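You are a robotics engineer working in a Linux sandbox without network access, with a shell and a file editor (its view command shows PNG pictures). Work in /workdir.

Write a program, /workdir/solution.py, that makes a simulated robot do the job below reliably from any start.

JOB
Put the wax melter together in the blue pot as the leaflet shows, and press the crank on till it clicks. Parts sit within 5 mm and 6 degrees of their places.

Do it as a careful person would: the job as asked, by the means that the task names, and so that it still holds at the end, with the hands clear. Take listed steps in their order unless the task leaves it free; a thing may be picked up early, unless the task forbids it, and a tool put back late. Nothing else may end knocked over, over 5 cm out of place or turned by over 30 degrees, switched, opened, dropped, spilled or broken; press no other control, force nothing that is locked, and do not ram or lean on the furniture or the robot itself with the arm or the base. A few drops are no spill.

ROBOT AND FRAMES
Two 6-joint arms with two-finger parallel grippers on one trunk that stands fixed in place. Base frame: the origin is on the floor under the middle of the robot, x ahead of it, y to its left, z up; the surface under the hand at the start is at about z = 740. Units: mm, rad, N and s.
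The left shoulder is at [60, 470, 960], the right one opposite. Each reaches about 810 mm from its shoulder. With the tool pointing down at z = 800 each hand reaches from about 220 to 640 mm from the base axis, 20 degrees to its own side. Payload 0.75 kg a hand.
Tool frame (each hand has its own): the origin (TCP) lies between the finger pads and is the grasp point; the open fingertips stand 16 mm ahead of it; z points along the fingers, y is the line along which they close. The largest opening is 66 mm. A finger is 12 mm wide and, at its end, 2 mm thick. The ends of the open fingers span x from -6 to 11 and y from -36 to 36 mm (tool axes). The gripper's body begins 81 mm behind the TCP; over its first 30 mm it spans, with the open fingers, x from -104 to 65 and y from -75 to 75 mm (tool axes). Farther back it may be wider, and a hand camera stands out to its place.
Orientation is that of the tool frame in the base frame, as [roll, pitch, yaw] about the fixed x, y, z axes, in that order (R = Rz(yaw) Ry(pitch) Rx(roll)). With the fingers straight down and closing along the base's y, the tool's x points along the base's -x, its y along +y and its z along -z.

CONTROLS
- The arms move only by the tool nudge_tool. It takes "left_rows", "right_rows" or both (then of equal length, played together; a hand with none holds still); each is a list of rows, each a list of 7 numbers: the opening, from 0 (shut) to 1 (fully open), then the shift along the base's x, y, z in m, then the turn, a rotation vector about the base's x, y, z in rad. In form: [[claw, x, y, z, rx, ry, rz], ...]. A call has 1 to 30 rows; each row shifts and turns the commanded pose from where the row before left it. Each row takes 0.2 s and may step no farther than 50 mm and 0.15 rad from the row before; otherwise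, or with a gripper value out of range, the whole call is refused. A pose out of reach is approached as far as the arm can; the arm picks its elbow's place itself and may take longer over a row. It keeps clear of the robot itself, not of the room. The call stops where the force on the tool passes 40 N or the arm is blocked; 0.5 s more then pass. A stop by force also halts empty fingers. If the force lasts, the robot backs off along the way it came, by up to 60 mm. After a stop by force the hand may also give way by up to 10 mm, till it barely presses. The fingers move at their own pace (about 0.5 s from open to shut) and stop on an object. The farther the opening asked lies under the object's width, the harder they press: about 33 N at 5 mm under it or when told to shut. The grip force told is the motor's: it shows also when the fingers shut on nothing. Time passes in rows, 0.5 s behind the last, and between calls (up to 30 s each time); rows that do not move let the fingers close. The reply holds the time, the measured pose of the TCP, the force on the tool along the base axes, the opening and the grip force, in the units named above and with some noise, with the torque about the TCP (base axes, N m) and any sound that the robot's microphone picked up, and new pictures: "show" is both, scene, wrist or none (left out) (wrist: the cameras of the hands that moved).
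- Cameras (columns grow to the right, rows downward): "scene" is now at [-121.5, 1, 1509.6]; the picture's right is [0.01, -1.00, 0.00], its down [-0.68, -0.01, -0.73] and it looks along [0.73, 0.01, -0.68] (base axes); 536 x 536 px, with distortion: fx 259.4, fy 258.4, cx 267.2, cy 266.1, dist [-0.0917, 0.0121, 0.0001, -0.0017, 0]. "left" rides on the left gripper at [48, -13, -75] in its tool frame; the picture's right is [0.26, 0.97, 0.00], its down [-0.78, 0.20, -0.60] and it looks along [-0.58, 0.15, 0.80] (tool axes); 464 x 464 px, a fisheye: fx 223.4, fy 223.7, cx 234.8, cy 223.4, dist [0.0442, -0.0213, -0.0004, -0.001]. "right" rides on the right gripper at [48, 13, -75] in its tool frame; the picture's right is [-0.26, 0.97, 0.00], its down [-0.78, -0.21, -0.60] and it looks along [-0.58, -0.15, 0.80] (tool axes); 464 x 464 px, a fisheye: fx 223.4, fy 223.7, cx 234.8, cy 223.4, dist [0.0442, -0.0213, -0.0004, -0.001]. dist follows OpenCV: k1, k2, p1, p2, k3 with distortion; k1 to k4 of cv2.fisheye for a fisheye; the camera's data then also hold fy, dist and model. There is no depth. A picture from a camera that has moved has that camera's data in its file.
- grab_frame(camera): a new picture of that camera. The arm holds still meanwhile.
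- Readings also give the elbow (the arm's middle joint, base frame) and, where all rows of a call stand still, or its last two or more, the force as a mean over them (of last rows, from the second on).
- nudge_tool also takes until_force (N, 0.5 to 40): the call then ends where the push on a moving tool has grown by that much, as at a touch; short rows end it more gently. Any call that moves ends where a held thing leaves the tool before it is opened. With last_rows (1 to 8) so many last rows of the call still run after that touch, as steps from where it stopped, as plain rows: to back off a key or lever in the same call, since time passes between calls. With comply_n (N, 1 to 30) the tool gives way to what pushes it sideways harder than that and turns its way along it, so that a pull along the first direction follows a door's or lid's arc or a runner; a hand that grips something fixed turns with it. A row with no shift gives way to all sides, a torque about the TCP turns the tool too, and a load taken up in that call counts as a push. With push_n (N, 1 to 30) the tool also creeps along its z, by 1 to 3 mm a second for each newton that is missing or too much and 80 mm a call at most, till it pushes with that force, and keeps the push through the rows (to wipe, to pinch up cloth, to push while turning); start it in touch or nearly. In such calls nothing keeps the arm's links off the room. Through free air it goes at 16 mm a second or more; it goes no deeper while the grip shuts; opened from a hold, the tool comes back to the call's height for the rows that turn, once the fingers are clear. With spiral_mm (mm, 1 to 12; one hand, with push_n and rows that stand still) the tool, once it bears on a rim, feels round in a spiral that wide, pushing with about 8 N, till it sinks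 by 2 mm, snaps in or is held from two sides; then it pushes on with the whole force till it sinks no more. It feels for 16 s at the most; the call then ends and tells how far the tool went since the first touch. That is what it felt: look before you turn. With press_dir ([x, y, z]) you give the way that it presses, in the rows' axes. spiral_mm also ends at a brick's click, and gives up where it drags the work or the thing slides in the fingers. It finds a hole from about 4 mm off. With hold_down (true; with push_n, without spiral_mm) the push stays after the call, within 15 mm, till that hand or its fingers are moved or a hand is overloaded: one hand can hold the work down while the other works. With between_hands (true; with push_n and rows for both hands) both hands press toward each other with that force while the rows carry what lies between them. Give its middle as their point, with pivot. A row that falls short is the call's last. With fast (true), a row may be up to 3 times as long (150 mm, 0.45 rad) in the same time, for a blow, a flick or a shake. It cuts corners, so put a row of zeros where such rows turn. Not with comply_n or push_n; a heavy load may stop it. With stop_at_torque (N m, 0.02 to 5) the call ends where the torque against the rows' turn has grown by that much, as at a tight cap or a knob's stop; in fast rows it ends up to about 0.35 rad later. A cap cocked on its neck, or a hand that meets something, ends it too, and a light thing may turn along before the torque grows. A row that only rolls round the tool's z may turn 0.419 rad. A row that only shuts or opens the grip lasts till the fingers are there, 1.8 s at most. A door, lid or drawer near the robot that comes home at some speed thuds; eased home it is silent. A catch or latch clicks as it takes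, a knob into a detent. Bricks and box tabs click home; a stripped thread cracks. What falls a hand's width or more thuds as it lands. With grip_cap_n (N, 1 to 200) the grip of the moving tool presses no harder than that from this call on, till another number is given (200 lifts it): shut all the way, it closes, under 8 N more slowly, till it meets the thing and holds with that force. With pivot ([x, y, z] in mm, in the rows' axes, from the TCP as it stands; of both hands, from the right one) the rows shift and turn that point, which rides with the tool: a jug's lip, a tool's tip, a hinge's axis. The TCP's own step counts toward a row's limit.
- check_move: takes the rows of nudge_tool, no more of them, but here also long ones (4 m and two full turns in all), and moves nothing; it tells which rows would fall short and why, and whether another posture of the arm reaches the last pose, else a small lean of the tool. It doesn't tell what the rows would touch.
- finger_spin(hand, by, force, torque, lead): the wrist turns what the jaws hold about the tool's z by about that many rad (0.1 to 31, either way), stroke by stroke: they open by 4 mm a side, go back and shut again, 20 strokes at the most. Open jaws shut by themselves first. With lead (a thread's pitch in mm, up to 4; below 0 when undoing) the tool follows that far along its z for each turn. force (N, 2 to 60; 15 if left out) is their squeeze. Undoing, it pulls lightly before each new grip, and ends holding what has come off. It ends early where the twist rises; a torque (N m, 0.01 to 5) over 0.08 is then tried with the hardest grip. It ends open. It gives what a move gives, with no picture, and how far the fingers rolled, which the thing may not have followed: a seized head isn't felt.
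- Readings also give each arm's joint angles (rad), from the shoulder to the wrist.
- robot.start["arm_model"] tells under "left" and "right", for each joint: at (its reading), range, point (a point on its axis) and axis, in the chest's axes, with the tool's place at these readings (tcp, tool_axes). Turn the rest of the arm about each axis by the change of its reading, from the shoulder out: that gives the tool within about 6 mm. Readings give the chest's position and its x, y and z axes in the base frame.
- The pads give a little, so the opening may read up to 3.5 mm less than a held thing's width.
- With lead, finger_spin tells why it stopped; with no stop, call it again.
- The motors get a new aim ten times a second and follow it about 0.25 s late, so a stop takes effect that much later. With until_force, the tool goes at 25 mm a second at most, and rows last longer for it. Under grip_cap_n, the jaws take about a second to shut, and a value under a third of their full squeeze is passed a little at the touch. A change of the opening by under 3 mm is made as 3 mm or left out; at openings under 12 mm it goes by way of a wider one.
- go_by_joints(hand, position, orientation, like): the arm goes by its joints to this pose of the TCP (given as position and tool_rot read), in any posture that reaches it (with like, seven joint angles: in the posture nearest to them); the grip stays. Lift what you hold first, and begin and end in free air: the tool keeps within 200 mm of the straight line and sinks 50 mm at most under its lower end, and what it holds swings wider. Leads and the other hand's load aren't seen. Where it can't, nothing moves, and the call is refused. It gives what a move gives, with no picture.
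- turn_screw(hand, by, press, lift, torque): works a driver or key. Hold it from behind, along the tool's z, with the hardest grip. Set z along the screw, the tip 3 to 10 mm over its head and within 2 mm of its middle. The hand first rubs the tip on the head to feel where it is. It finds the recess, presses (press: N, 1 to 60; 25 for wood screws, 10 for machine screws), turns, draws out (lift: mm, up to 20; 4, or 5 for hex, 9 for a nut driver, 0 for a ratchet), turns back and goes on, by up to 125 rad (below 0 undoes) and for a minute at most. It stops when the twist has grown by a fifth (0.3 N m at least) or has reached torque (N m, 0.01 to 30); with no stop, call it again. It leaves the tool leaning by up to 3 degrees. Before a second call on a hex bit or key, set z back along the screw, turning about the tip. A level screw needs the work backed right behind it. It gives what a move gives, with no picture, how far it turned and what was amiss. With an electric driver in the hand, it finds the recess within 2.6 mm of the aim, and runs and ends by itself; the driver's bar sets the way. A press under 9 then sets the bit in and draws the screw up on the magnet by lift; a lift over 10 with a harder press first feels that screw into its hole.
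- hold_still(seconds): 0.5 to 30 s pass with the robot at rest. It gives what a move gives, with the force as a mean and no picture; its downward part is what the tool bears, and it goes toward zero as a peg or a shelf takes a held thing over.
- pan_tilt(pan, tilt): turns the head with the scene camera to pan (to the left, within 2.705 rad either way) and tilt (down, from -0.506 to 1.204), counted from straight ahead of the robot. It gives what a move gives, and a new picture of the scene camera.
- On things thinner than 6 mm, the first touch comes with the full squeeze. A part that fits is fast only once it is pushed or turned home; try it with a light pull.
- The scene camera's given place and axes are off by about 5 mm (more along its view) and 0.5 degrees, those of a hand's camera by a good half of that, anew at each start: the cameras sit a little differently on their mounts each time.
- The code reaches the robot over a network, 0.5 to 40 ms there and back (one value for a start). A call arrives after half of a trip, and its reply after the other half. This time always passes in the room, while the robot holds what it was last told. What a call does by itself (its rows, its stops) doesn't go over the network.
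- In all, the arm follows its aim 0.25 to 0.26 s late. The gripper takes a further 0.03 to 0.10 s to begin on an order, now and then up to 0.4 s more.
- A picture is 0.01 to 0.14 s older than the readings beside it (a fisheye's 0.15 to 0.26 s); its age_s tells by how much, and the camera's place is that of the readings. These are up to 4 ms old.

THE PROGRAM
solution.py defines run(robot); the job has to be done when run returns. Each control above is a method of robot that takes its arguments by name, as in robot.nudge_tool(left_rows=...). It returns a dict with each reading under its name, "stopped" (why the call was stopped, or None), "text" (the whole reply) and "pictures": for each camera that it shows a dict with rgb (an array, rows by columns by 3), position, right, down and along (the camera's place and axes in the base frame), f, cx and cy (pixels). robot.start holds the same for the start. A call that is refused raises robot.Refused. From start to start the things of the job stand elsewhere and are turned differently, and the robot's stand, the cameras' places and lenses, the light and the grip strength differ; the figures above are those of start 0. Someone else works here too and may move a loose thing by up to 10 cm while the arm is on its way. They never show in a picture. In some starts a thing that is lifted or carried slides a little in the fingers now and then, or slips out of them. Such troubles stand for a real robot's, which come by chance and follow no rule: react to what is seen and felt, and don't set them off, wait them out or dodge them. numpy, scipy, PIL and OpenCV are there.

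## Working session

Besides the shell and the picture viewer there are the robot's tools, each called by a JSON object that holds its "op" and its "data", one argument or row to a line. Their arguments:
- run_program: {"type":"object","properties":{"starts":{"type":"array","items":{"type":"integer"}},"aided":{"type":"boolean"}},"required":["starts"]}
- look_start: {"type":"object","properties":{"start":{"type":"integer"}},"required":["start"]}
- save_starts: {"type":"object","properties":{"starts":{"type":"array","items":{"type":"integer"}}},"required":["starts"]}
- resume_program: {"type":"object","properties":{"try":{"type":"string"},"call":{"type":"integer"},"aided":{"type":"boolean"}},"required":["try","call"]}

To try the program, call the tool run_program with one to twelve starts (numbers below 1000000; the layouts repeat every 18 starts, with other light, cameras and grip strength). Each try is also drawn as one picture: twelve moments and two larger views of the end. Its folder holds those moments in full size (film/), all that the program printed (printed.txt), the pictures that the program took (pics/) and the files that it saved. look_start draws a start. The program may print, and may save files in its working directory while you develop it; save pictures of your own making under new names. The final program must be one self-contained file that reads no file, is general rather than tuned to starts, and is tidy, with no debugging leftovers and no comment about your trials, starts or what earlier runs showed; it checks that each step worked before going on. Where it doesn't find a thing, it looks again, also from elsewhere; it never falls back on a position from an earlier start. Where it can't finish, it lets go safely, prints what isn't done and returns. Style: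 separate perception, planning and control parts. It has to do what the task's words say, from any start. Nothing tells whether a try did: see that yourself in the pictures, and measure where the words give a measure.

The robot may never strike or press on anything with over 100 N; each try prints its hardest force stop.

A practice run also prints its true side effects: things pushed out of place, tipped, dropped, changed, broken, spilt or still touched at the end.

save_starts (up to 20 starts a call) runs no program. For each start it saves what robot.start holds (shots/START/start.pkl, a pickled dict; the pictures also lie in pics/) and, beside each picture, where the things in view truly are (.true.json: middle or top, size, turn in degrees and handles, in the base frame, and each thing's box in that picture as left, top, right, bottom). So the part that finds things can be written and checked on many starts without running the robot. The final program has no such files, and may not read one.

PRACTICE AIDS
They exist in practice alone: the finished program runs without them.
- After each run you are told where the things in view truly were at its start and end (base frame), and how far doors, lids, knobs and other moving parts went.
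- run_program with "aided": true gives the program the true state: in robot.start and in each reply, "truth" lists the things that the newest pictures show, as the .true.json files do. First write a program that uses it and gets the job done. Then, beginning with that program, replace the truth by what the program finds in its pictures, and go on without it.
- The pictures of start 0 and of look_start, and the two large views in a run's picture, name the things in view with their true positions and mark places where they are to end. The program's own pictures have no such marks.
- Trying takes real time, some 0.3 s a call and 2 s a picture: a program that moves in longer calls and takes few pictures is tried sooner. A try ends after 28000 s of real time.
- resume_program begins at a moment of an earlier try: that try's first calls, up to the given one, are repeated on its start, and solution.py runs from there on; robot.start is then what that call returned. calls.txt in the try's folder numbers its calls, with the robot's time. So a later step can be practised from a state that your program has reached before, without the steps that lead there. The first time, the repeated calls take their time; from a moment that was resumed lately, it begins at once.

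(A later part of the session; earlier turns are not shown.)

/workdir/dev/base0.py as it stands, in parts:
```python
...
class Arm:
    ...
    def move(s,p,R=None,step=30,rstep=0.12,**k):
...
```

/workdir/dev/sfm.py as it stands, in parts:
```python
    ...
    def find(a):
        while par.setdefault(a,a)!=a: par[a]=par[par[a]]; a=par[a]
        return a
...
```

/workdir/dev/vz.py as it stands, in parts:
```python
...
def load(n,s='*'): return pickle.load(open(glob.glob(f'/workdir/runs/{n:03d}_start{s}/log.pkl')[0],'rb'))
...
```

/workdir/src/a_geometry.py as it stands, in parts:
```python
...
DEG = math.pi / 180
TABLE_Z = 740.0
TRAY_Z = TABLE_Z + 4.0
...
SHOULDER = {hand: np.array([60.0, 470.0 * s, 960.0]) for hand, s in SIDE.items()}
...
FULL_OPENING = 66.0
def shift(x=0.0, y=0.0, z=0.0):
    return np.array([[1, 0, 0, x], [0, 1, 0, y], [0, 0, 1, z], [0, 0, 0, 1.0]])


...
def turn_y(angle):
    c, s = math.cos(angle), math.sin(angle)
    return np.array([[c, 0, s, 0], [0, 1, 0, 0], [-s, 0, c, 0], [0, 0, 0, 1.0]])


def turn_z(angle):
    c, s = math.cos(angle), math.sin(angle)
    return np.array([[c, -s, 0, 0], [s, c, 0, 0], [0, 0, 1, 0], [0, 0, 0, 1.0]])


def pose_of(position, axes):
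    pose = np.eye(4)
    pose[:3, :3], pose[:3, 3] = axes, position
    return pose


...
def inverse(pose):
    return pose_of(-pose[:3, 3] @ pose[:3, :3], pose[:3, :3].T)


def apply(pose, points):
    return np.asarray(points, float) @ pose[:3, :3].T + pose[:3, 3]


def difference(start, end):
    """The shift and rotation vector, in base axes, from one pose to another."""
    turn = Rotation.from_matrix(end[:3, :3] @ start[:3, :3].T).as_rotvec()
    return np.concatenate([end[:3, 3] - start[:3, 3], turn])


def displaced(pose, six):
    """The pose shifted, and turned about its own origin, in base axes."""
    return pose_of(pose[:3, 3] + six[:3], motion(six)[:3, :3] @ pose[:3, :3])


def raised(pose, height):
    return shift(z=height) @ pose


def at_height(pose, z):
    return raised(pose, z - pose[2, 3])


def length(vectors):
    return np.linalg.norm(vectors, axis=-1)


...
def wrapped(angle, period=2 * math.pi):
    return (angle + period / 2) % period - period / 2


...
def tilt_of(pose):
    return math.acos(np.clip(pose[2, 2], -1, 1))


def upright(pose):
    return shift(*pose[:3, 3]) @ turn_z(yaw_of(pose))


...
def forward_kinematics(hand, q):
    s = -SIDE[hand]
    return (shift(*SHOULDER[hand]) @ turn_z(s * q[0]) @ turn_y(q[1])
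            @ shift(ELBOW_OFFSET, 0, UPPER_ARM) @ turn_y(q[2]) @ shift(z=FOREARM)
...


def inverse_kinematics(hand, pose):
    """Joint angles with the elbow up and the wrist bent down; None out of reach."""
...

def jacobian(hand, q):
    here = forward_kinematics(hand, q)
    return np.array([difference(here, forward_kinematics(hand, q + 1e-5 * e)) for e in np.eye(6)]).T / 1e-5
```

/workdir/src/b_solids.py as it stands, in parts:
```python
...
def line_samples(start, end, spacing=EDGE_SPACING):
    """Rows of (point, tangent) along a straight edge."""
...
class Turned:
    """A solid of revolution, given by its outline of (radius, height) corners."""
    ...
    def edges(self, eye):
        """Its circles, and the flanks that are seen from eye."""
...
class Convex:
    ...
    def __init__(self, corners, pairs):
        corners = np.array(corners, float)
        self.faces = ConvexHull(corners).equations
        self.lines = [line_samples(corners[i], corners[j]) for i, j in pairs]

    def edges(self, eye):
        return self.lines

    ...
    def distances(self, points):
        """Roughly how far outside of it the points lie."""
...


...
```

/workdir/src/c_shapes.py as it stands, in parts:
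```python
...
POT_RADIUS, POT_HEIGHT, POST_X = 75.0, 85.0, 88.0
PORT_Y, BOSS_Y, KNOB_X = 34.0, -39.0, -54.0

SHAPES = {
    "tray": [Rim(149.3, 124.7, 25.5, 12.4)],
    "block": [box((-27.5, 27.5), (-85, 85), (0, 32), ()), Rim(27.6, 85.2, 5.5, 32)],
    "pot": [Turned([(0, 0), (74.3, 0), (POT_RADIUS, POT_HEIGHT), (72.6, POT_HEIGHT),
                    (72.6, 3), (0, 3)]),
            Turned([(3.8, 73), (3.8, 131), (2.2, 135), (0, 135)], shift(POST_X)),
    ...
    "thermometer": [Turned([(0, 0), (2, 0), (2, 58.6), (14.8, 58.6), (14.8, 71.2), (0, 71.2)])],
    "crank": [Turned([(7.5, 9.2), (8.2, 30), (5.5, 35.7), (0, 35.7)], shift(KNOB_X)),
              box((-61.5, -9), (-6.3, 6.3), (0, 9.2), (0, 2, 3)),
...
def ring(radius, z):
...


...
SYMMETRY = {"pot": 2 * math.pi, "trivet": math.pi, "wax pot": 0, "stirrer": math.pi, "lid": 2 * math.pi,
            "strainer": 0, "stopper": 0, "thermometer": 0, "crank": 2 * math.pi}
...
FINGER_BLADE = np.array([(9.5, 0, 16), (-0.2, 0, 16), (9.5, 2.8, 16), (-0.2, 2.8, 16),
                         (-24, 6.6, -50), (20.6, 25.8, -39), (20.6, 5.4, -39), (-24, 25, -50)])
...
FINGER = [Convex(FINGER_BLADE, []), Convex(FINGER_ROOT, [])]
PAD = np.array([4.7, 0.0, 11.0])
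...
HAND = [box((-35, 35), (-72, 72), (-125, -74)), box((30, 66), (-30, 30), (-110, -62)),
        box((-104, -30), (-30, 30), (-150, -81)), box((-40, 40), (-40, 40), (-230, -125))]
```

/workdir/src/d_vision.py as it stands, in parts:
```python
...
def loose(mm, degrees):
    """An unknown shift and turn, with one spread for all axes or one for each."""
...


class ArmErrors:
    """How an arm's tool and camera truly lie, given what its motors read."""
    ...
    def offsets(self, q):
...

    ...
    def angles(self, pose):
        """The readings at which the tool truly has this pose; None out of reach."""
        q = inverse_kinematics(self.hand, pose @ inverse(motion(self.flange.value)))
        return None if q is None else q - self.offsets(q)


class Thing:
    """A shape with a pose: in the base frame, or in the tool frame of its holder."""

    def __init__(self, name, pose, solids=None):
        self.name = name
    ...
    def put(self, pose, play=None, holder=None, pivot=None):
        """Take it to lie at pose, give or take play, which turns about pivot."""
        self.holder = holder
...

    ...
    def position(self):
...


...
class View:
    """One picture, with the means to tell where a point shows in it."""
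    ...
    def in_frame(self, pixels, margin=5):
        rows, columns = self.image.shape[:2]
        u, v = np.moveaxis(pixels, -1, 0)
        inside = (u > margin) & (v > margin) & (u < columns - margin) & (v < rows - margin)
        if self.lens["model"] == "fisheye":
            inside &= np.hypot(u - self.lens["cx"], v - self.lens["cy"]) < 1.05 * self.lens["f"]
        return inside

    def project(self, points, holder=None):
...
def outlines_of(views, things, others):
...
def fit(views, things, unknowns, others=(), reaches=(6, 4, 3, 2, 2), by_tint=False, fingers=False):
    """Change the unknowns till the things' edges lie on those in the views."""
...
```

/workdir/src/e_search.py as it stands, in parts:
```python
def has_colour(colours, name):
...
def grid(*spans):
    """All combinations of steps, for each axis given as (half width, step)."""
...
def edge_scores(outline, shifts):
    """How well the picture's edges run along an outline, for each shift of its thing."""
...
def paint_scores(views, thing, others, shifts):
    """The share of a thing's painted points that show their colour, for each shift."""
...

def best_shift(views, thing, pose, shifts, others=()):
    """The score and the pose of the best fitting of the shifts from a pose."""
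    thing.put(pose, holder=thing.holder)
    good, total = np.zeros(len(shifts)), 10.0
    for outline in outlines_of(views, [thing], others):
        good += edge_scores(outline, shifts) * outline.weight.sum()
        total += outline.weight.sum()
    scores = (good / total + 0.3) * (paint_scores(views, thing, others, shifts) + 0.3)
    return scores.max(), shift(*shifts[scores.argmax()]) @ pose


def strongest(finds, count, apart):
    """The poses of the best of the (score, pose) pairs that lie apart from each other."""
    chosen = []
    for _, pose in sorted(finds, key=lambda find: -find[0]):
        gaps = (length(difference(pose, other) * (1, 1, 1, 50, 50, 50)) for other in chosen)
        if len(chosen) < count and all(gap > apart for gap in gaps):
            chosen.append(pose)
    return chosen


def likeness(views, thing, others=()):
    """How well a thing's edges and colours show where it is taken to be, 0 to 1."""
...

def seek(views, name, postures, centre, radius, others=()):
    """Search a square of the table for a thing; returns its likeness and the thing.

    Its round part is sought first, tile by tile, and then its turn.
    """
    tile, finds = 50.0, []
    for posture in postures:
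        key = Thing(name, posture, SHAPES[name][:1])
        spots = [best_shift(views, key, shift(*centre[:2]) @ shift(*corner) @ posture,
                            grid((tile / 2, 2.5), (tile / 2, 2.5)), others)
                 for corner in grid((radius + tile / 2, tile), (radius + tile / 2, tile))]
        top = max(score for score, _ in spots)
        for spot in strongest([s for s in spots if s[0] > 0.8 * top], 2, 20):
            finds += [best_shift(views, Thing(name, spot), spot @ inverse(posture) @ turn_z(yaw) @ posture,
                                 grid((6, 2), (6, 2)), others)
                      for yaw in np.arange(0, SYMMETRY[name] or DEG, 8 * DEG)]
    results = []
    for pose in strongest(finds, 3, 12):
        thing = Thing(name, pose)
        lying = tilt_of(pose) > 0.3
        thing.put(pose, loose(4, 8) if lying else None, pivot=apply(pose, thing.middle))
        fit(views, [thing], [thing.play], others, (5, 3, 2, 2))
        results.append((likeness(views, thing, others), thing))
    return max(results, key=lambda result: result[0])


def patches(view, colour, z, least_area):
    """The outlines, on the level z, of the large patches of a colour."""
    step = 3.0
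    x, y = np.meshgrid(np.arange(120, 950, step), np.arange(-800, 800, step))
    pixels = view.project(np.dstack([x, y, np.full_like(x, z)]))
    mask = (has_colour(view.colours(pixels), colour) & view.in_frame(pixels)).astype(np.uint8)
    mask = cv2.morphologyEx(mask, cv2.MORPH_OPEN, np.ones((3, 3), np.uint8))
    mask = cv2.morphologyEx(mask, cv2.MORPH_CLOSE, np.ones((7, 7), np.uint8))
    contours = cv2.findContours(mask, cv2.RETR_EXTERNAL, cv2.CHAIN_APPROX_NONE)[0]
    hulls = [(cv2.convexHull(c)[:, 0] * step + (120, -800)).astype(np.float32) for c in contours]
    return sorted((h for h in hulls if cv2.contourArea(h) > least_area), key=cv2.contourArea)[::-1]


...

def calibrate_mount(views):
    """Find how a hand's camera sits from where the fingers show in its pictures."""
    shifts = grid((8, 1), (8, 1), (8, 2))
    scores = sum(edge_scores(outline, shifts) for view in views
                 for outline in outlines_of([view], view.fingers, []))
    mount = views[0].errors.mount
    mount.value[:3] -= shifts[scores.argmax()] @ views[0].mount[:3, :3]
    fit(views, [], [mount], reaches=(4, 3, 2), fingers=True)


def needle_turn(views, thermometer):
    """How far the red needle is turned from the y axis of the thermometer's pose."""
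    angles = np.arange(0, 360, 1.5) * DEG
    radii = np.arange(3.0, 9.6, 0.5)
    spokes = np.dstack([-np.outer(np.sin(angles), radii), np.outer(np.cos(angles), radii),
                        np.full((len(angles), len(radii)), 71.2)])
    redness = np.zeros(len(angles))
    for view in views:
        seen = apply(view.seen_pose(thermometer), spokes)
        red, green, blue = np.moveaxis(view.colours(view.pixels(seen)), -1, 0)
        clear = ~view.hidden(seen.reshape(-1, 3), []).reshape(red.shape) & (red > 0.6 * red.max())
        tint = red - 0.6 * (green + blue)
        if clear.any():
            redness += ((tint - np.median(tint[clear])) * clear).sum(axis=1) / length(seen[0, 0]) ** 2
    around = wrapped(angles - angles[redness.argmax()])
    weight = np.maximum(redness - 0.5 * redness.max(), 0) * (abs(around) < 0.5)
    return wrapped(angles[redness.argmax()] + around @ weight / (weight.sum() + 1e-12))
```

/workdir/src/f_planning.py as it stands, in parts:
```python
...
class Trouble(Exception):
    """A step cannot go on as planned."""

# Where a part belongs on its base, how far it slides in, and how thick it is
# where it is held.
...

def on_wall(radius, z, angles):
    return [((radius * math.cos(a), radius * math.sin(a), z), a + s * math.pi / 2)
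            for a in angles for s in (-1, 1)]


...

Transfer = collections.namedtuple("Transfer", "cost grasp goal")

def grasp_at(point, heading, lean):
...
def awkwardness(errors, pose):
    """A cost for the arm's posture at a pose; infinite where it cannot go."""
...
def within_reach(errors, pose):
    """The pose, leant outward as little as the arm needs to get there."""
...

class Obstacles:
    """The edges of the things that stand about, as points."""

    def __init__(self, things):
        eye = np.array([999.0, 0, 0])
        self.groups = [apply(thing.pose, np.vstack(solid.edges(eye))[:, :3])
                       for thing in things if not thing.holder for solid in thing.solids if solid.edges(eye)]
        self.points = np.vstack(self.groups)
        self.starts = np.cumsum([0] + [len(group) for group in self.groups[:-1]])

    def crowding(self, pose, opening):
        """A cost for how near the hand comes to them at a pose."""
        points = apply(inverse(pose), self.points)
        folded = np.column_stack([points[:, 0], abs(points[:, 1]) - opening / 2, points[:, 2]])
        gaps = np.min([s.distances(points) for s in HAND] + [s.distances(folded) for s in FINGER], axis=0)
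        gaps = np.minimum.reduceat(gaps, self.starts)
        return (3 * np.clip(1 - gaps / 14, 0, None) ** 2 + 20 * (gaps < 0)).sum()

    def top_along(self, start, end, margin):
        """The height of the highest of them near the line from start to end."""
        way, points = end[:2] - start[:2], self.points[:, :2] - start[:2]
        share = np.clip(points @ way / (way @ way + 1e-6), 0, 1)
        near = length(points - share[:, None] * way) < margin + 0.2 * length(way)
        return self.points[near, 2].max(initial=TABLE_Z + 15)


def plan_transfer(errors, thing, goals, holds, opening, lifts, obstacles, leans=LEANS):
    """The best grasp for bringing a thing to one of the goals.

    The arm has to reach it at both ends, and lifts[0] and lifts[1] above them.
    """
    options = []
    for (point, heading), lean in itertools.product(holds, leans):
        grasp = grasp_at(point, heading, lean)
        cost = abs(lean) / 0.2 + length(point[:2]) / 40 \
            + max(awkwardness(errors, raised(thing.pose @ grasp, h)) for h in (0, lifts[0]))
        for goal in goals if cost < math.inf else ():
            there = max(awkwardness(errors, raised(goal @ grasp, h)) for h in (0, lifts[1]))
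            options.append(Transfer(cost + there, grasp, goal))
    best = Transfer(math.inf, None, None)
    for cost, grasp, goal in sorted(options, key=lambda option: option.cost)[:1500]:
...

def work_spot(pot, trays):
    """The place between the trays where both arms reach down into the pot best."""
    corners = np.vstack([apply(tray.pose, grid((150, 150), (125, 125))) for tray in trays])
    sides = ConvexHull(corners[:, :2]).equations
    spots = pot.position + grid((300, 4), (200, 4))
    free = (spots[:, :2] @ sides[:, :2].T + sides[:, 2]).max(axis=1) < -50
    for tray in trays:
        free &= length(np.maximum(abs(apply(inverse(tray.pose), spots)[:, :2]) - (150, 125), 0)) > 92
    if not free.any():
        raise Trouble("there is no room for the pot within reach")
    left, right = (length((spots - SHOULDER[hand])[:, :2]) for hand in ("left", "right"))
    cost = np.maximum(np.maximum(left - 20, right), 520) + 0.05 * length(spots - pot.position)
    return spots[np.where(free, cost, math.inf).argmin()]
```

```bash
cd /workdir && python3 - <<'EOF'
import json,glob
for s in range(18):
    T={}
    for f in glob.glob(f'shots/{s}/**/*.true.json',recursive=True):
        d=json.load(open(f)); d=d if isinstance(d,list) else d.get('things',d)
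        for t in d: T[t['name']]=t
    if s==0: print([ (n,t['size']) for n,t in T.items()]); print(T['water pot'])
    g=lambda n:'%s(%d,%d y%d)'%(n.split()[-1][:6],*T[n]['centre'][:2],(T[n]['yaw']+270)%360-180)
    skip=('trivet','wax pot','stirrer','melter lid','stopper','dial thermometer','stirrer block')
    print(s,' '.join(g(n) for n in sorted(T) if n not in skip))
EOF
```

```text
[('water pot', [219.0, 172.0, 135.0]), ('trivet', [138.0, 138.0, 15.0]), ('wax pot', [141.0, 141.0, 95.0]), ('stirrer', [94.0, 8.0, 142.0]), ('melter lid', [128.0, 166.0, 45.0]), ('wax strainer', [40.0, 40.0, 32.0]), ('stopper', [34.0, 34.0, 22.0]), ('dial thermometer', [30.0, 30.0, 71.0]), ('crank', [20.0, 72.0, 36.0]), ('stirrer block', [170.0, 55.0, 32.0]), ('lid tray', [250.0, 300.0, 13.0]), ('pot tray', [250.0, 300.0, 13.0])]
{'name': 'water pot', 'centre': [537.0, 18.0, 807.0], 'size': [219.0, 172.0, 135.0], 'yaw': -167.0, 'tilt': 0, 'foot_top_z': [740.0, 875.0], 'box': [135, 184, 205, 273]}
0 crank(537,-392 y107) tray(448,-310 y0) tray(448,270 y0) pot(537,18 y-77) strain(541,201 y6)
1 crank(437,-391 y-2) tray(382,-313 y-2) tray(398,270 y0) pot(459,-23 y-39) strain(479,177 y-76)
2 crank(506,-395 y49) tray(438,-311 y0) tray(449,245 y-5) pot(502,-67 y-89) strain(532,160 y-5)
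3 crank(465,-377 y-40) tray(436,-315 y-3) tray(442,280 y-6) pot(478,-15 y157) strain(488,199 y-132)
4 crank(524,-388 y-21) tray(448,-310 y0) tray(449,270 y1) pot(529,-20 y-23) strain(526,167 y-119)
5 crank(465,-389 y-113) tray(437,-311 y-3) tray(448,258 y-11) pot(497,-23 y179) strain(522,164 y-11)
6 crank(507,-390 y6) tray(441,-322 y6) tray(467,233 y1) pot(505,-27 y92) strain(597,153 y80)
7 crank(487,-396 y-94) tray(396,-316 y3) leafle(708,12 y-1) tray(398,267 y-1) pot(447,8 y-4) strain(442,184 y-16)
8 crank(545,-443 y2) tray(484,-370 y2) tray(505,201 y5) pot(559,-75 y5) strain(582,111 y-142)
9 crank(571,-384 y-26) tray(498,-310 y0) tray(507,237 y-1) pot(553,-33 y-88) strain(596,158 y-1)
10 crank(480,-388 y0) tray(421,-313 y0) tray(448,270 y0) pot(495,-13 y-141) strain(493,195 y-52)
11 crank(584,-392 y121) tray(486,-342 y7) tray(507,272 y-1) pot(554,-4 y-160) strain(578,173 y165)
12 crank(558,-400 y-72) tray(497,-318 y2) tray(498,270 y0) pot(568,-17 y29) strain(531,178 y177)
13 crank(504,-383 y7) tray(436,-316 y7) tray(451,263 y2) pot(515,-29 y-8) strain(543,162 y-47)
14 crank(442,-384 y0) tray(384,-309 y0) tray(398,270 y0) pot(434,-24 y-178) strain(464,181 y43)
15 crank(457,-385 y0) tray(398,-310 y0) tray(398,270 y0) pot(435,-15 y-1) strain(439,189 y178)
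16 crank(444,-494 y-4) tray(391,-415 y-4) leafle(705,-88 y-1) tray(398,170 y0) pot(463,-92 y7) strain(438,76 y24)
17 crank(447,-437 y0) tray(389,-362 y0) leafle(734,-48 y3) tray(398,220 y0) pot(448,-57 y14) strain(525,123 y105)
```

```bash
cd /workdir && awk '/^263 PLAN/,/^321 PLAN/' runs/007_start1/printed.txt | cut -c1-140 | grep -v -E '^  \. (26[4-9]|27[0-9]|28[0-5])' 
```

```text
263 PLAN lid right cost 0.0 lean 0 q 1.06,0.66,1.14,0.06,1.38,0.70 goal (297.5,-8.1,846.9 y-36.1 t0.0)
268   see pot 0.48 (297.5,-8.6,737.4 y-35.7 t0.5) T[307,-13,807 z0=740 y-37 t0]
268   see trivet 0.00 (294.1,-9.2,745.7 y146.6 t0.7) T[299,-10,752 z0=745 y-34 t0]
268   see wax pot 0.68 (296.6,-8.2,761.4 y-35.1 t0.7) T[298,-9,807 z0=760 y-39 t0]
268   see stirrer 0.68 (297.2,-9.0,762.8 y-32.4 t0.6) T[298,-8,835 z0=764 y-34 t0]
272   see lid 0.85 (410.9,-277.8,744.1 y-1.7 t0.2) T[427,-280,766 z0=744 y-2 t0]
274   see lid 0.84 (411.0,-277.7,744.0 y-1.7 t0.4) T[427,-280,766 z0=744 y-2 t0]
275 grip 40 -> 39.8 0.0
286 grip 0 -> 18.8 31.2
  . 287 r at 412.0,-274.9,824.7 e -1.9,-1.0,-1.8 eq -0,1,6,1,-1,-1 lead -3,-29,-19,5,2,3 side -1,-1,-1,1,1,-0 F 0,0,-6 w 18.8
288 held lid 0.74 shift -0.4,-0.4,0.1 turn 0.0,-0.3,0.1 (409.5,-278.5,782.2 y-1.7 t0.5) T[425,-281,805 z0=782 y-3 t0]
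  . 289 r at 410.6,-275.7,968.5 e -1.4,-0.8,-0.5 eq -2,-3,6,4,-0,0 lead -1,-25,-19,2,2,2 side -1,-1,-1,1,1,-0 F -1,-0,-5 w 18.8
  . 290 r at 297.5,-6.1,967.1 e -3.9,0.1,-4.3 eq 5,-2,19,3,-10,-3 lead 0,-5,-32,2,12,11 side 1,1,-1,1,1,1 F -6,-10,-5 w 18.8
291 held lid 0.79 shift 0.3,-0.1,0.3 turn -0.1,0.2,0.5 (293.0,-8.5,924.3 y-35.8 t0.7) T[308,-19,946 z0=922 y-36 t1]
  . 292 r at 299.2,-5.2,955.6 e -2.4,0.8,-3.0 eq 4,4,3,2,-1,2 lead 2,-12,-6,-0,-4,-3 side 1,1,1,-0,-1,-1 F 1,2,0 w 18.8
  . 293 r at 299.6,-5.4,954.3 e -2.0,0.6,-4.4 eq 4,3,8,-1,-7,0 lead -4,-19,-15,1,3,-2 side 1,1,1,-1,-1,-1 F 0,2,-2 w 18.8
  . 294 r at 300.8,-6.7,955.5 e -0.8,-0.7,-3.1 eq 1,5,1,0,4,-3 lead -5,-27,-18,1,-1,1 side -0,0,-0,-0,0,-1 F -2,-3,-4 w 18.8
  . 295 r at 301.3,-6.2,955.6 e -0.3,-0.2,-3.0 eq 0,6,-0,0,2,-4 lead -6,-37,-18,0,-3,6 side -0,-1,-1,-0,-0,-1 F -0,0,-5 w 18.8
  . 296 r at 302.3,-5.1,962.2 e 0.7,0.9,3.5 eq -1,-9,4,1,-10,-2 lead -5,-30,-21,-0,7,8 side -0,-1,-1,-1,-1,-0 F 2,2,-3 w 18.8
  . 297 r at 301.7,-6.7,963.0 e 0.1,-0.7,4.3 eq -1,-8,-1,-0,4,-2 lead -4,-15,-21,0,3,11 side -0,0,-1,-1,0,0 F -5,-7,-5 w 18.8
  . 298 r at 301.9,-6.5,957.8 e 0.3,-0.5,-0.8 eq -0,2,-1,-2,3,5 lead -4,-12,-20,2,-0,6 side 0,1,-1,-1,-0,0 F -6,-11,-4 w 18.8
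  . 299 r at 302.7,-5.1,952.6 e 1.1,0.9,-1.1 eq -0,2,-1,-2,-6,6 lead -4,-12,-11,2,6,5 side 0,1,1,-1,-1,0 F 1,3,1 w 18.8
  . 300 r at 302.3,-6.0,951.6 e 0.7,-0.0,-2.0 eq -0,2,3,-2,-5,5 lead -3,-16,-14,4,10,-0 side 0,1,1,-0,-0,-0 F 3,5,-1 w 18.8
  . 301 r at 300.5,-7.6,951.5 e -1.1,-1.7,-2.2 eq -0,2,4,2,6,-0 lead -3,-20,-19,2,4,-0 side 0,0,1,-0,0,-1 F -2,-2,-3 w 18.8
  . 302 r at 301.4,-6.9,951.5 e -0.2,-1.0,-2.1 eq -1,3,2,1,2,-1 lead -2,-24,-21,2,2,0 side 0,0,0,-0,-0,-1 F -0,-1,-3 w 18.8
  . 303 r at 301.8,-5.6,953.9 e 0.2,0.4,0.3 eq -0,3,-5,0,4,-1 lead -2,-29,-16,2,-2,1 side 0,-0,-0,-0,-1,-1 F -3,-4,-4 w 18.8
  . 304 r at 302.4,-5.0,947.3 e 0.8,0.9,0.6 eq -0,1,-4,-0,-2,-1 lead -1,-21,-13,2,3,2 side 0,1,1,-0,-1,-1 F 2,6,1 w 18.8
  . 305 r at 301.9,-4.4,941.3 e 0.3,1.6,3.3 eq -0,-3,-6,2,-1,-0 lead -2,-12,-11,-0,2,1 side 0,1,1,-0,-1,-1 F 1,3,0 w 18.8
  . 306 r at 302.3,-3.9,934.9 e 0.7,2.0,5.7 eq -1,-6,-9,4,0,-5 lead -1,-9,-8,-2,1,5 side 0,1,1,-0,-1,-1 F 1,0,1 w 18.8
  . 307 r at 302.2,-3.1,925.7 e 0.6,2.8,5.2 eq -0,-3,-11,4,1,-5 lead -2,-12,-5,-2,0,6 side 0,1,1,-0,-1,-1 F -0,2,1 w 18.8
  . 308 r at 302.3,-3.1,917.4 e 0.7,2.9,5.6 eq -0,-6,-8,4,-3,-5 lead -2,-9,-8,-2,4,6 side 0,1,1,-0,-1,-1 F 1,1,1 w 18.8
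  . 309 r at 301.8,-4.0,908.5 e 0.2,1.9,5.4 eq -0,-11,1,5,-7,-5 lead -1,-4,-17,-3,8,6 side 0,1,1,-0,-1,-1 F 1,0,1 w 18.8
  . 310 r at 301.8,-4.1,899.9 e 0.1,1.9,5.6 eq 0,-10,-0,3,-5,-6 lead -2,-5,-16,-1,6,6 side 0,1,1,-0,-1,-1 F -1,2,1 w 18.8
  . 311 r at 301.9,-3.0,897.5 e 0.3,3.0,11.9 eq 0,-17,-10,6,6,-5 lead -2,2,-6,-4,-5,6 side 0,1,1,-0,-1,-1 F 1,2,13 w 18.5
311 inserted lid None off 0.5,3.9,7.8,1.2,-0.3,0.2
  . 312 r at 301.1,-3.5,897.4 e -0.8,-0.5,-0.1 eq -2,-1,2,9,1,-3 lead 0,-34,-29,-3,6,2 side 0,-1,-1,1,1,-1 F 1,1,-5 w 18.5
313 grip 32 -> 31.6 0.0
  . 314 r at 301.7,-1.9,963.4 e -0.0,0.0,2.7 eq -0,-6,2,0,-2,-2 lead -6,-29,-28,6,9,1 side -1,-1,-1,1,1,-1 F 1,1,-3 w 31.6
  . 315 r at 303.0,-6.3,969.5 e 1.1,-0.1,6.6 eq -2,-7,-11,-1,9,1 lead -1,-8,-16,1,-2,6 side 0,1,-1,-1,1,1 F -6,-11,-3 w 31.6
  . 317 r at 335.0,5.7,992.9 e 1.2,-2.3,5.1 eq -4,-16,13,1,-4,5 lead -4,1,-39,-1,11,-6 side -1,1,-1,-1,1,-1 F -9,-12,-5 w 65.5
  . 319 r at 304.8,-6.1,966.8 e 2.9,0.1,3.9 eq -4,-6,-3,-2,-4,0 lead 6,-29,-13,2,5,7 side 1,-1,1,-1,-1,1 F 7,11,2 w 65.5
320   see pot 0.49 (298.6,-9.5,737.3 y-35.2 t0.5) T[307,-13,807 z0=740 y-37 t0]
320   see trivet 0.00 (292.6,-9.2,745.7 y146.6 t0.7) T[299,-10,752 z0=745 y-34 t0]
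320   see wax pot 0.65 (297.0,-7.8,761.3 y-35.1 t0.7) T[298,-8,807 z0=760 y-39 t0]
320   see stirrer 0.68 (296.3,-9.9,762.9 y-32.4 t1.2) T[298,-8,835 z0=764 y-34 t0]
320   see lid 0.73 (297.9,-7.6,849.4 y-36.7 t0.4) T[313,-19,870 z0=848 y-37 t0]
  . 321 r at 329.2,-470.1,1090.0 e -0.8,-0.1,10.0 eq 1,-18,-17,-2,7,2 lead -9,-16,0,2,-0,-3 side -1,-1,1,-1,1,-1 F 4,1,2 w 65.5
321 PLAN strainer left cost 2.2 lean 0 q 1.04,0.66,1.19,0.06,1.28,-0.81 goal (318.2,19.7,840.9 y-65.2 t0.0)
```

```bash
cd /workdir && awk '/^523 held/,/^calls/' runs/007_start1/printed.txt | cut -c1-130 | grep -v -E '^  \. (52[4-9]|53[0-4]|55[1-9])' | grep -v -E 'see (trivet|wax|strai|stop|thermo)'; sed -n 546,548p runs/007_start1/calls.txt | cut -c1-200
```

```text
523 held crank 0.65 shift -0.3,-0.2,0.5 turn -2.0,-1.2,-1.8 (292.8,-9.9,925.5 y-34.7 t1.6) T[270,5,944 z0=925 y-35 t1]
  . 535 r at 304.8,-10.1,934.6 e 0.8,-1.1,0.2 eq -0,1,-2,-5,5,3 lead 2,-31,-18,4,-0,4 side -0,-1,1,1,-0,-0 F 2,3,-2 w 18.5
  . 536 r at 303.6,-10.0,934.4 e -0.4,-0.9,0.0 eq -0,-1,1,0,4,3 lead 2,-30,-19,3,-3,1 side -0,-1,1,1,-1,-1 F 0,0,-3 w 18.5
  . 537 r at 305.0,-7.6,936.6 e 1.0,1.4,2.1 eq -1,-4,-1,1,-7,-1 lead 3,-26,-19,1,5,2 side -0,-1,1,1,-1,-1 F 5,9,-1 w 18.5
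  . 538 r at 305.1,-7.3,932.7 e 1.1,1.8,5.3 eq -0,-7,-5,1,-4,-2 lead 2,-11,-14,2,2,2 side -0,0,1,1,-1,-1 F -3,-4,-1 w 18.5
  . 539 r at 305.4,-7.0,926.4 e 1.3,2.0,4.9 eq -0,-10,0,-0,-11,-2 lead 2,-1,-19,3,9,2 side -0,1,1,1,-1,-1 F 2,3,2 w 18.5
  . 540 r at 305.3,-6.8,921.5 e 1.3,2.2,6.0 eq -1,-13,3,1,-14,-1 lead 3,3,-22,2,12,2 side -0,1,1,1,-1,-1 F 0,3,2 w 18.5
  . 541 r at 306.9,-7.8,921.1 e 2.8,1.2,5.6 eq 0,-9,-4,-10,-5,-2 lead 2,7,-9,2,1,3 side -0,1,1,1,-1,-1 F -3,-8,6 w 18.5
  . 542 r at 307.6,-8.2,920.9 e 3.5,0.8,5.5 eq -0,-7,-5,-14,-4,-2 lead 2,16,-1,-6,-2,3 side -0,1,1,1,-1,-1 F -3,-5,12 w 18.5
  . 543 r at 309.0,-8.4,920.6 e 4.9,0.7,5.2 eq -0,-8,-3,-20,-9,-3 lead 2,26,3,-11,1,4 side -0,1,1,1,-1,-1 F 2,3,19 w 18.5
  . 544 r at 309.3,-8.6,920.4 e 5.2,0.5,4.9 eq 4,-8,-3,-33,-9,-3 lead -2,36,9,-9,-2,4 side -0,1,1,1,-1,-1 F -2,-3,21 w 18.5
! 545 ['heard: snap']
  . 545 r at 309.1,-8.9,918.2 e 5.1,0.1,2.7 eq 7,-7,3,-40,-15,-4 lead -5,45,9,-11,2,4 side -0,1,1,1,-1,-1 F -1,4,26 w 18.5
  . 546 r at 309.1,-8.9,918.2 e 5.1,0.1,2.7 eq 10,-7,3,-50,-15,-4 lead -8,54,15,-12,-0,5 side -0,1,1,1,-1,-1 F -5,-5,26 w 18.5
546 inserted crank None off 6.3,-0.2,-1.6,-0.4,-3.0,1.2
  . 547 r at 308.6,-8.7,918.7 e -0.6,0.2,0.5 eq 2,-6,8,-2,-9,0 lead 6,-25,-27,-1,7,-0 side 1,-1,1,-1,-1,-1 F 2,3,-2 w 18.5
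548 grip 32 -> 32.5 0.0
  . 549 r at 308.5,-6.5,962.7 e 0.0,1.6,3.0 eq 1,2,-14,1,7,-0 lead 7,-33,-15,-4,-3,1 side 1,-1,-1,-1,1,-1 F 4,6,-0 w 32.5
  . 550 r at 302.9,-7.6,968.5 e -0.2,1.4,2.8 eq 2,-3,-4,-1,-2,5 lead 3,-28,-15,4,6,-5 side 1,-1,1,1,1,-1 F 6,10,1 w 32.5
558   see pot 0.53 (298.7,-6.7,734.6 y-36.2 t0.5) T[307,-13,807 z0=740 y-37 t0]
558   see stirrer 0.00 (295.3,-9.8,764.9 y-32.4 t1.2) T[298,-7,835 z0=764 y-33 t1]
558   see lid 0.78 (298.9,-7.1,849.2 y-36.0 t0.6) T[314,-18,870 z0=848 y-37 t0]
558   see crank 0.55 (301.7,-6.9,894.6 y-32.7 t2.9) T[276,8,914 z0=896 y-34 t1]
  . 560 r at 329.5,-470.3,1089.8 e -0.5,-0.3,9.8 eq 2,-20,-15,-4,3,1 lead -4,-11,-4,2,1,-1 side -1,-1,1,-1,1,-1 F 5,2,3 w 66.1
calls 561 clock 763.7 cpu 47 wall 632
546 744.2 s nudge_tool
547 745.3 s nudge_tool
548 746.7 s nudge_tool
```

```bash
cd /workdir && cp -r src dev/src_v1 && python3 - <<'EOF'
import re
def sub(f,a,b,n=1):
    s=open(f).read(); assert a in s,(f,a); open(f,'w').write(s.replace(a,b,n))
sub('src/c_shapes.py','Turned([(7.5, 9.2), (8.2, 30), (5.5, 35.7), (0, 35.7)]','Turned([(7.7, 9.2), (7.8, 35.7), (0, 35.7)]')
sub('src/c_shapes.py','(72.6, 3), (0, 3)','(72.6, 5), (0, 5)')
sub('src/d_vision.py','''< 1.05 * self.lens["f"]
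''','''< 1.05 * self.lens["f"]
            inside &= v < 0.86 * rows
''')
sub('src/a_geometry.py','''def jacobian(hand, q):
    here = forward_kinematics(hand, q)
    return np.array([difference(here, forward_kinematics(hand, q + 1e-5 * e)) for e in np.eye(6)]).T / 1e-5


''','')
sub('src/a_geometry.py','''def raised(pose, height):''','''def spun(pose, angle):
    return displaced(pose, np.array([0, 0, 0, 0, 0, angle]))


def raised(pose, height):''')
sub('src/d_vision.py','''        return None if q is None else q - self.offsets(q)
''','''        return None if q is None else q - self.offsets(q)

    def jacobian(self, q, point):
        """How a point of the tool frame shifts, and the tool turns, with each joint."""
        poses = [self.tool(q + step) @ shift(*point) for step in [0, *np.eye(6) * 1e-5]]
        return np.array([difference(poses[0], pose) for pose in poses[1:]]).T / 1e-5
''')
s=open('src/e_search.py').read()
a=s.index('def best_shift'); b=s.index('def strongest')
s=s[:a]+'''def shift_scores(views, things, shifts, others):
    """How well things, the first one's colour included, fit the views after each shift."""
    good, total = np.zeros(len(shifts)), 10.0
    for outline in outlines_of(views, things, others):
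        good += edge_scores(outline, shifts) * outline.weight.sum()
        total += outline.weight.sum()
    return (good / total + 0.3) * (paint_scores(views, things[0], others, shifts) + 0.3)


def best_shift(views, thing, pose, shifts, others):
    """The score and the pose of the best fitting of the shifts from a pose."""
    thing.put(pose, holder=thing.holder)
    scores = shift_scores(views, [thing], shifts, others)
    return scores.max(), shift(*shifts[scores.argmax()]) @ pose


def best_pose(views, thing, poses, others, shifts=np.zeros((1, 3))):
    """The best fitting of some poses and of the shifts from them."""
    return max((best_shift(views, thing, pose, shifts, others) for pose in poses), key=lambda find: find[0])[1]


'''+s[b:]
a=s.index('def seek'); b=s.index('def patches')
s=s[:a]+'''def turns_near(thing, reach):
    """Its pose at each degree within reach, if its edges tell how it is turned."""
    reach = reach if SYMMETRY[thing.name] or is_lying(thing.pose) else 0
    return [spun(thing.pose, degrees * DEG) for degrees in sorted(range(-reach, reach + 1), key=abs)]


def leans_near(thing):
    """Its pose at each lean that a loose socket for its foot allows."""
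    leans = sorted(grid((7 * DEG, 1.4 * DEG), (7 * DEG, 1.4 * DEG)), key=length)[:80]
    return [displaced(upright(thing.pose), np.pad(lean, (3, 0))) for lean in leans]


def loosen(thing, pose, mm, height, tilt):
    """Put a resting thing at pose, with some play in the ways that it can move."""
    if is_lying(pose):
        thing.put(pose, loose((mm, mm, 1.5), 5), pivot=apply(pose, thing.middle))
    else:
        tilt = max(tilt, 3 * (thing.name in STALKED))
        thing.put(pose, loose((mm, mm, height), (tilt, tilt, 3 if SYMMETRY[thing.name] else 0.01)))


def track(views, thing, others):
    """Fit a resting thing that is within a centimetre of its pose; returns its likeness."""
    thing.put(best_pose(views, thing, [thing.pose], others, grid((12, 1.5), (12, 1.5))))
    loosen(thing, best_pose(views, thing, turns_near(thing, 9), others, grid((3, 1), (3, 1))), 3, 0.7, 0.3)
    fit(views, [thing], [thing.play], others)
    return likeness(views, thing, others)


def track_stack(views, things, heights, others):
    """Fit things that rest on one another at known heights: as one, then each by itself."""
    for thing, z in zip(things, heights):
        thing.put(at_height(upright(thing.pose), z))
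    shifts = grid((10.5, 1.5), (10.5, 1.5))
    moved = shift(*shifts[shift_scores(views, things, shifts, others).argmax()])
    together, pivot = loose((3, 3, 2), (0.3, 0.3, 2)), things[0].position + (0, 0, POT_HEIGHT)
    for thing in things:
        thing.put(moved @ thing.pose, together, pivot=pivot)
    fit(views, things, [together], others, (5, 3, 2))
    for thing in things:
        if thing.name == "stirrer" and thing is things[-1]:
            thing.put(best_pose(views, thing, leans_near(thing), others))
        reach = 15 if thing is things[-1] else 4
        loosen(thing, best_pose(views, thing, turns_near(thing, reach), others), 2, 0.7, 0.4)
    fit(views, things, [thing.play for thing in things], others, (4, 3, 2, 2))


def track_held(view, thing, others):
    """Fit a thing in the fingers, where it may have slid or swung; returns its likeness."""
    swings = [shift(*PAD) @ turn_y(degrees * DEG) @ shift(*-PAD) @ thing.pose for degrees in range(-24, 25, 3)]
    starts = [(0.06, thing.pose), (0, best_pose([view], thing, swings, others, grid((9, 1.5), (1, 1), (12, 1.5))))]
    finds = []
    for favour, pose in starts:
        thing.put(pose, loose((2, 0.7, 2), (2, 3, 2)), view.hand, PAD)
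        fit([view], [thing], [thing.play], others, (8, 6, 4, 3, 2))
        finds.append((likeness([view], thing, others) + favour, thing.pose))
    thing.put(max(finds, key=lambda find: find[0])[1], holder=view.hand)
    return likeness([view], thing, others)


def seek(views, name, postures, centre, radius, others=()):
    """Search a square of the table for a thing; returns its likeness and the thing.

    Its round part is sought first, tile by tile, and then its turn.
    """
    tile, finds = 50.0, []
    for posture in postures:
        key = Thing(name, posture, SHAPES[name][:1])
        spots = [best_shift(views, key, shift(*centre[:2]) @ shift(*corner) @ posture,
                            grid((tile / 2, 2.5), (tile / 2, 2.5)), others)
                 for corner in grid((radius + tile / 2, tile), (radius + tile / 2, tile))]
        top = max(score for score, _ in spots)
        for spot in strongest([s for s in spots if s[0] > 0.8 * top], 2, 20):
            finds += [best_shift(views, Thing(name, spot), spot @ inverse(posture) @ turn_z(yaw) @ posture,
                                 grid((6, 2), (6, 2)), others)
                      for yaw in np.arange(0, SYMMETRY[name] or DEG, 6 * DEG)]
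    things = [Thing(name, pose) for pose in strongest(finds, 3, 12)]
    return max(((track(views, thing, others), thing) for thing in things), key=lambda find: find[0])


'''+s[b:]
s=s.replace('''def calibrate_mount''','''def has_strayed(view, pot):
    """Whether the head's camera shows the pot's blue beside the place where it should be."""
    regions = []
    for margin in (16, 110):
        corners = view.project(pot.position + np.vstack([ring(POT_RADIUS + margin, z) for z in (0, POT_HEIGHT)]))
        hull = cv2.convexHull(np.round(corners).astype(np.int32))
        regions.append(cv2.fillConvexPoly(np.zeros(view.image.shape[:2], np.uint8), hull, 1))
    stray = has_colour(view.image, "blue") * (regions[1] - regions[0])
    return cv2.morphologyEx(stray, cv2.MORPH_OPEN, np.ones((3, 3), np.uint8)).sum() > 60


def calibrate_mount''')
s=s.replace('''def needle_turn(views, thermometer):
    """How far the red needle is turned from the y axis of the thermometer's pose."""''','''def read_dial(views, thermometer):
    """Turn the thermometer's pose as its red needle shows."""''')
s=s.replace('''    return wrapped(angles[redness.argmax()] + around @ weight / (weight.sum() + 1e-12))''','''    needle = angles[redness.argmax()] + around @ weight / (weight.sum() + 1e-12)
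    thermometer.put(thermometer.pose @ turn_z(needle - NEEDLE_TURN), holder=thermometer.holder)''')
open('src/e_search.py','w').write(s)
sub('src/a_geometry.py','''def upright(pose):''','''def is_lying(pose):
    return tilt_of(pose) > 0.5


def upright(pose):''')
sub('src/c_shapes.py','''PORT_Y, BOSS_Y, KNOB_X = 34.0, -39.0, -54.0
''','''PORT_Y, BOSS_Y, KNOB_X = 34.0, -39.0, -54.0
NEEDLE_TURN = -3.0 * DEG
STALKED = ("stirrer", "thermometer")
''')
EOF
cat > src/g_control.py <<'EOF'
# =============================================================================
# Control
# =============================================================================

STIFFNESS = np.array([43.0, 265.0, 227.0, 10.0, 37.0, 10.0])  # N m per rad of lead
FINE_JOINTS = [1, 3, 4, 5]


def lead_at(hand, q, side):
    """How far the command must lead each joint against its sag and, to a side, its friction."""
    lever = length((apply(forward_kinematics(hand, q), (0, 0, -100)) - SHOULDER[hand])[:2]) / 100
    sag = np.array([0, 4.5 - 4.9 * lever, -10, 0, 1, 0])
    friction = np.array([5, 2.8 * lever - 1.5, 8.5, 1.5, 2, 4])
    return (sag + side * friction) / 1000


class Arm:
    """One soft arm.  Poses given to it and read from it are true poses of the tool."""

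    def __init__(self, robot, hand):
        self.robot, self.hand = robot, hand
        self.errors = ArmErrors(hand)
        self.clicked = False
        self.read(robot.start)
        self.claw = FULL_OPENING
        self.bias = np.zeros(6)
        self.command = self.q - np.array([0, 14, 6, 0, 1, 0]) / 1000

    def read(self, reply):
        axes = Rotation.from_euler("xyz", reply[self.hand + "_tool_rot"]).as_matrix()
        self.reading = pose_of(reply[self.hand + "_position"], axes)
        self.q = inverse_kinematics(self.hand, self.reading)
        self.opening = reply[self.hand + "_gripper_width"]
        self.clicked |= any(sound in reply.get("text", "") for sound in ("snap", "click"))

    @property
    def tool(self):
        return self.errors.tool(self.q)

    def nudge(self, steps, **options):
        rows = [[self.claw / FULL_OPENING, *map(float, step / (1000, 1000, 1000, 1, 1, 1))] for step in steps]
        for first in range(0, len(rows), 30):
            reply = self.robot.nudge_tool(**{self.hand + "_rows": rows[first:first + 30]}, **options)
            self.read(reply)
            if reply["stopped"]:
                self.command = self.q + self.bias + lead_at(self.hand, self.q, 0)
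                raise Trouble(f"the {self.hand} arm was stopped: {reply['stopped']}")
        return reply

    def look(self):
        reply = self.nudge([np.zeros(6)], show="wrist")
        return View(reply["pictures"][self.hand], self.errors, self.reading, self.opening)

    def grip(self, opening):
        opening = float(np.clip(opening, 0, FULL_OPENING))
        if opening != self.claw:
            self.claw = opening
            self.nudge([np.zeros(6)] * 3)

    def angles(self, pose):
        return self.errors.angles(within_reach(self.errors, pose))

    def follow(self, path, free=True, extra=0.0):
        """Pass through joint angles; in free air, learn from where the joints come to rest."""
        steps, last, side = [], self.q, np.zeros(6)
        for q in path:
            side = np.clip(side + (q - last) / 0.003, -1, 1)
            command = q + self.bias + lead_at(self.hand, q, side) + extra
            step = difference(*(forward_kinematics(self.hand, c) for c in (self.command, command)))
            count = int(max(length(step[:3]) / 48, length(step[3:]) / 0.145)) + 1
            steps += [step / count] * count
            last, self.command = q, command
        self.nudge(steps + [np.zeros(6)])
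        if free:
            error = (last - self.q) * (abs(side) == 1)
            self.bias = np.clip(self.bias + 0.8 * error - 0.55 * np.clip(error, -0.007, 0.007), -0.08, 0.08)

    def slide(self, pose, pace=15.0, free=True):
        """Move in a straight line, by pace mm a row."""
        start = self.tool
        way = difference(start, pose)
        count = int(max(length(way[:3]), 200 * length(way[3:])) / pace) + 1
        self.follow([self.angles(displaced(start, way * (k + 1) / count)) for k in range(count)], free)

    def swing(self, pose, pace=0.12):
        """Move joint by joint, by pace rad a row, without dipping on the way."""
        first, last = self.q, self.angles(pose)
        count = int(np.max(abs(last - first) * (1.8, 1.5, 1, 1, 1, 1)) / pace) + 1
        heights = np.linspace(self.tool[2, 3], pose[2, 3], count + 1)
        path = []
        for q, z in zip(np.linspace(first, last, count + 1)[1:-1], heights[1:]):
            between = self.errors.tool(q)
            path.append(q if between[2, 3] > z else self.angles(at_height(between, z)))
        self.follow(path + [last])

    def miss(self, pose, point):
        """From where a point of the tool frame is to where it would be at pose."""
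        return apply(pose, point) - apply(self.tool, point)

    def creep(self, pose, point, free=True):
        """Close a small miss by shoulder and wrist, while friction keeps the other joints still."""
        rates = self.errors.jacobian(self.q, point)[np.ix_([0, 1, 2, 5], FINE_JOINTS)]
        wanted = np.append(self.miss(pose, point), difference(self.tool, pose)[5])
        weighted = rates.T * (1, 1, 1, 80 ** 2)
        q = self.q.copy()
        q[FINE_JOINTS] += np.linalg.solve(weighted @ rates + 400 * np.eye(4), weighted @ wanted)
        self.follow([q], free)

    def settle(self, pose, point=PAD, tolerance=1.0):
        """Bring a point of the tool frame to where it would be at pose."""
        self.slide(pose, 10)
        if length(self.miss(pose, point)) > 5:
            self.slide(pose)
        for _ in range(4):
            if length(self.miss(pose, point) * (1, 1, 0.4)) < tolerance:
                break
            self.creep(pose, point)

    def sink(self, pose, point):
        """Go down to a pose by short moves, till something holds the hand up; returns the way left."""
        start = self.tool
        way = difference(start, pose)
        count = int(length(way[:3]) / 16) + 1
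        for k in range(count):
            stage = displaced(start, way * (k + 1) / count)
            self.slide(stage, 6, free=False)
            if self.miss(stage, point)[2] < -7:
                break
        return -self.miss(pose, point)[2]

    def press_till_click(self, point):
        """Bear down on a point of the tool frame, harder and harder, till a click is heard."""
        q = self.q
        for force in (10, 16, 22, 27, 32, 36):
            if not self.clicked:
                torques = -force * self.errors.jacobian(self.q, point)[2] / 1000
                self.follow([q], False, torques / STIFFNESS + (0, 0.012, 0.007, 0, 0, 0))
        return self.clicked


EOF
python3 - <<'EOF'
s=open('/workdir/src/f_planning.py').read()
a=s.index('# Where a part belongs'); b=s.index('def on_wall')
s=s[:a]+'''# How thick each part is where it is held, and its way in: the points, each on
# an earlier part, at which it enters something narrow, and last its seat.
Fitting = collections.namedtuple("Fitting", "width way")
FITTINGS = {
    "trivet": Fitting(10, [("pot", (0, 0, POT_HEIGHT)), ("pot", (0, 0, 5))]),
    "wax pot": Fitting(3, [("pot", (0, 0, POT_HEIGHT)), ("pot", (0, 0, 26)), ("pot", (0, 0, 20))]),
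    "stirrer": Fitting(8, [("wax pot", (0, 0, 29.5)), ("wax pot", (0, 0, 4))]),
    "lid": Fitting(20, [("stirrer", (0, 0, 141.7)), ("wax pot", (0, 0, 105.5)), ("wax pot", (0, 0, 95)),
                        ("wax pot", (0, 0, 88))]),
    "strainer": Fitting(40, [("lid", (0, PORT_Y, 11.5)), ("lid", (0, PORT_Y, -8.5))]),
    "stopper": Fitting(14, [("strainer", (0, 0, 31.8)), ("strainer", (0, 0, 23.5))]),
    "thermometer": Fitting(30, [("lid", (0, BOSS_Y, 24.6)), ("lid", (0, BOSS_Y, -35))]),
    "crank": Fitting(20, [("lid", (0, 0, 57.7)), ("lid", (0, 0, 48))]),
}
ANY_TURN = ("wax pot", "strainer", "stopper")
WIDE = ("trivet", "wax pot", "lid")
AROUND = np.arange(-180, 180, 15) * DEG
LEANS = np.array([0] + [s * a for a in (4, 8, 12, 17, 23, 30, 37, 42, 46, 50) for s in (1, -1)]) * DEG


def seat_height(name):
    if name == "pot":
        return TABLE_Z
    base, point = FITTINGS[name].way[-1]
    return seat_height(base) + point[2]


'''+s[b:]
a=s.index('Transfer = '); 
s=s[:a].rstrip()+'''
LYING_HOLDS = {"crank": [((KNOB_X, y, 25), s * math.pi / 2) for y in (-2, 2) for s in (-1, 1)]}

'''+s[a:]
a=s.index('class Obstacles'); b=s.index('def work_spot')
s=s[:a]+'''class Obstacles:
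    """The edges of the things that stand about, as points."""

    def __init__(self, things):
        eye = np.array([999.0, 0, 0])
        groups = [apply(thing.pose, np.vstack(solid.edges(eye))[:, :3])
                  for thing in things if not thing.holder for solid in thing.solids if solid.edges(eye)]
        self.points = np.vstack(groups)
        self.starts = np.cumsum([0] + [len(group) for group in groups[:-1]])

    def crowding(self, pose, opening):
        """A cost for how near the hand comes to them, and to the floor, at a pose."""
        points = apply(inverse(pose), self.points)
        folded = np.column_stack([points[:, 0], abs(points[:, 1]) - opening / 2, points[:, 2]])
        gaps = np.min([s.distances(points) for s in HAND] + [s.distances(folded) for s in FINGER], axis=0)
        floor = min(apply(pose, solid.corners)[:, 2].min() for solid in HAND) - TRAY_Z
        gaps = np.append(np.minimum.reduceat(gaps, self.starts), floor)
        tips = apply(pose, FINGER_BLADE)[:, 2].min() - TRAY_Z
        return (3 * np.clip(1 - gaps / 14, 0, None) ** 2 + 20 * (gaps < 0)).sum() + 0.3 * max(2.5 - tips, 0)

    def top_along(self, start, end, margin):
        """The height of the highest of them near the line from start to end."""
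        way, points = end[:2] - start[:2], self.points[:, :2] - start[:2]
        share = np.clip(points @ way / (way @ way + 1e-6), 0, 1)
        near = length(points - share[:, None] * way) < margin + 0.2 * length(way)
        return self.points[near, 2].max(initial=TABLE_Z + 15)

    def room_at(self, point):
        return length(self.points[:, :2] - point[:2]).min()


def plan_transfer(errors, thing, goals, holds, opening, lifts, obstacles, leans=LEANS):
    """The best grasp for bringing a thing to one of the goals.

    The arm has to reach it at both ends, and lifts[0] and lifts[1] above them.
    """
    best = Transfer(math.inf, None, None)
    for lean in leans:
        options = []
        for point, heading in holds:
            grasp = grasp_at(point, heading, lean)
            slant = max(math.pi - tilt_of(pose @ grasp) for pose in (thing.pose, goals[0]))
            cost = slant / 0.2 + length(point[:2]) / 40 \\
                + max(awkwardness(errors, raised(thing.pose @ grasp, h)) for h in (0, lifts[0]))
            for goal in goals if cost < best.cost and slant < 1.0 else ():
                there = max(awkwardness(errors, raised(goal @ grasp, h)) for h in (0, lifts[1]))
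                options.append(Transfer(cost + there + length(goal[:2, 3] - thing.position[:2]) / 300, grasp, goal))
        for cost, grasp, goal in sorted(options, key=lambda option: option.cost)[:300]:
            if cost < best.cost:
                cost += sum(obstacles.crowding(pose @ grasp, opening) for pose in (thing.pose, goal))
                best = min(best, Transfer(cost, grasp, goal), key=lambda option: option.cost)
    return best


def free_spots(trays, obstacles, near):
    """The roomiest places on the tray that is nearest to a point."""
    tray = min(trays, key=lambda tray: length(tray.position - near))
    spots = apply(at_height(tray.pose, TRAY_Z), grid((90, 30), (60, 30)))
    return sorted(spots, key=obstacles.room_at)[-6:]


'''+s[b:]
open('/workdir/src/f_planning.py','w').write(s)
s=open('/workdir/src/b_solids.py').read()
s=s.replace('''        corners = np.array(corners, float)
        self.faces = ConvexHull(corners).equations
        self.lines = [line_samples(corners[i], corners[j]) for i, j in pairs]''','''        self.corners = np.array(corners, float)
        self.faces = ConvexHull(self.corners).equations
        self.lines = [line_samples(self.corners[i], self.corners[j]) for i, j in pairs]''')
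open('/workdir/src/b_solids.py','w').write(s)
EOF
```

```text
(no output)
```

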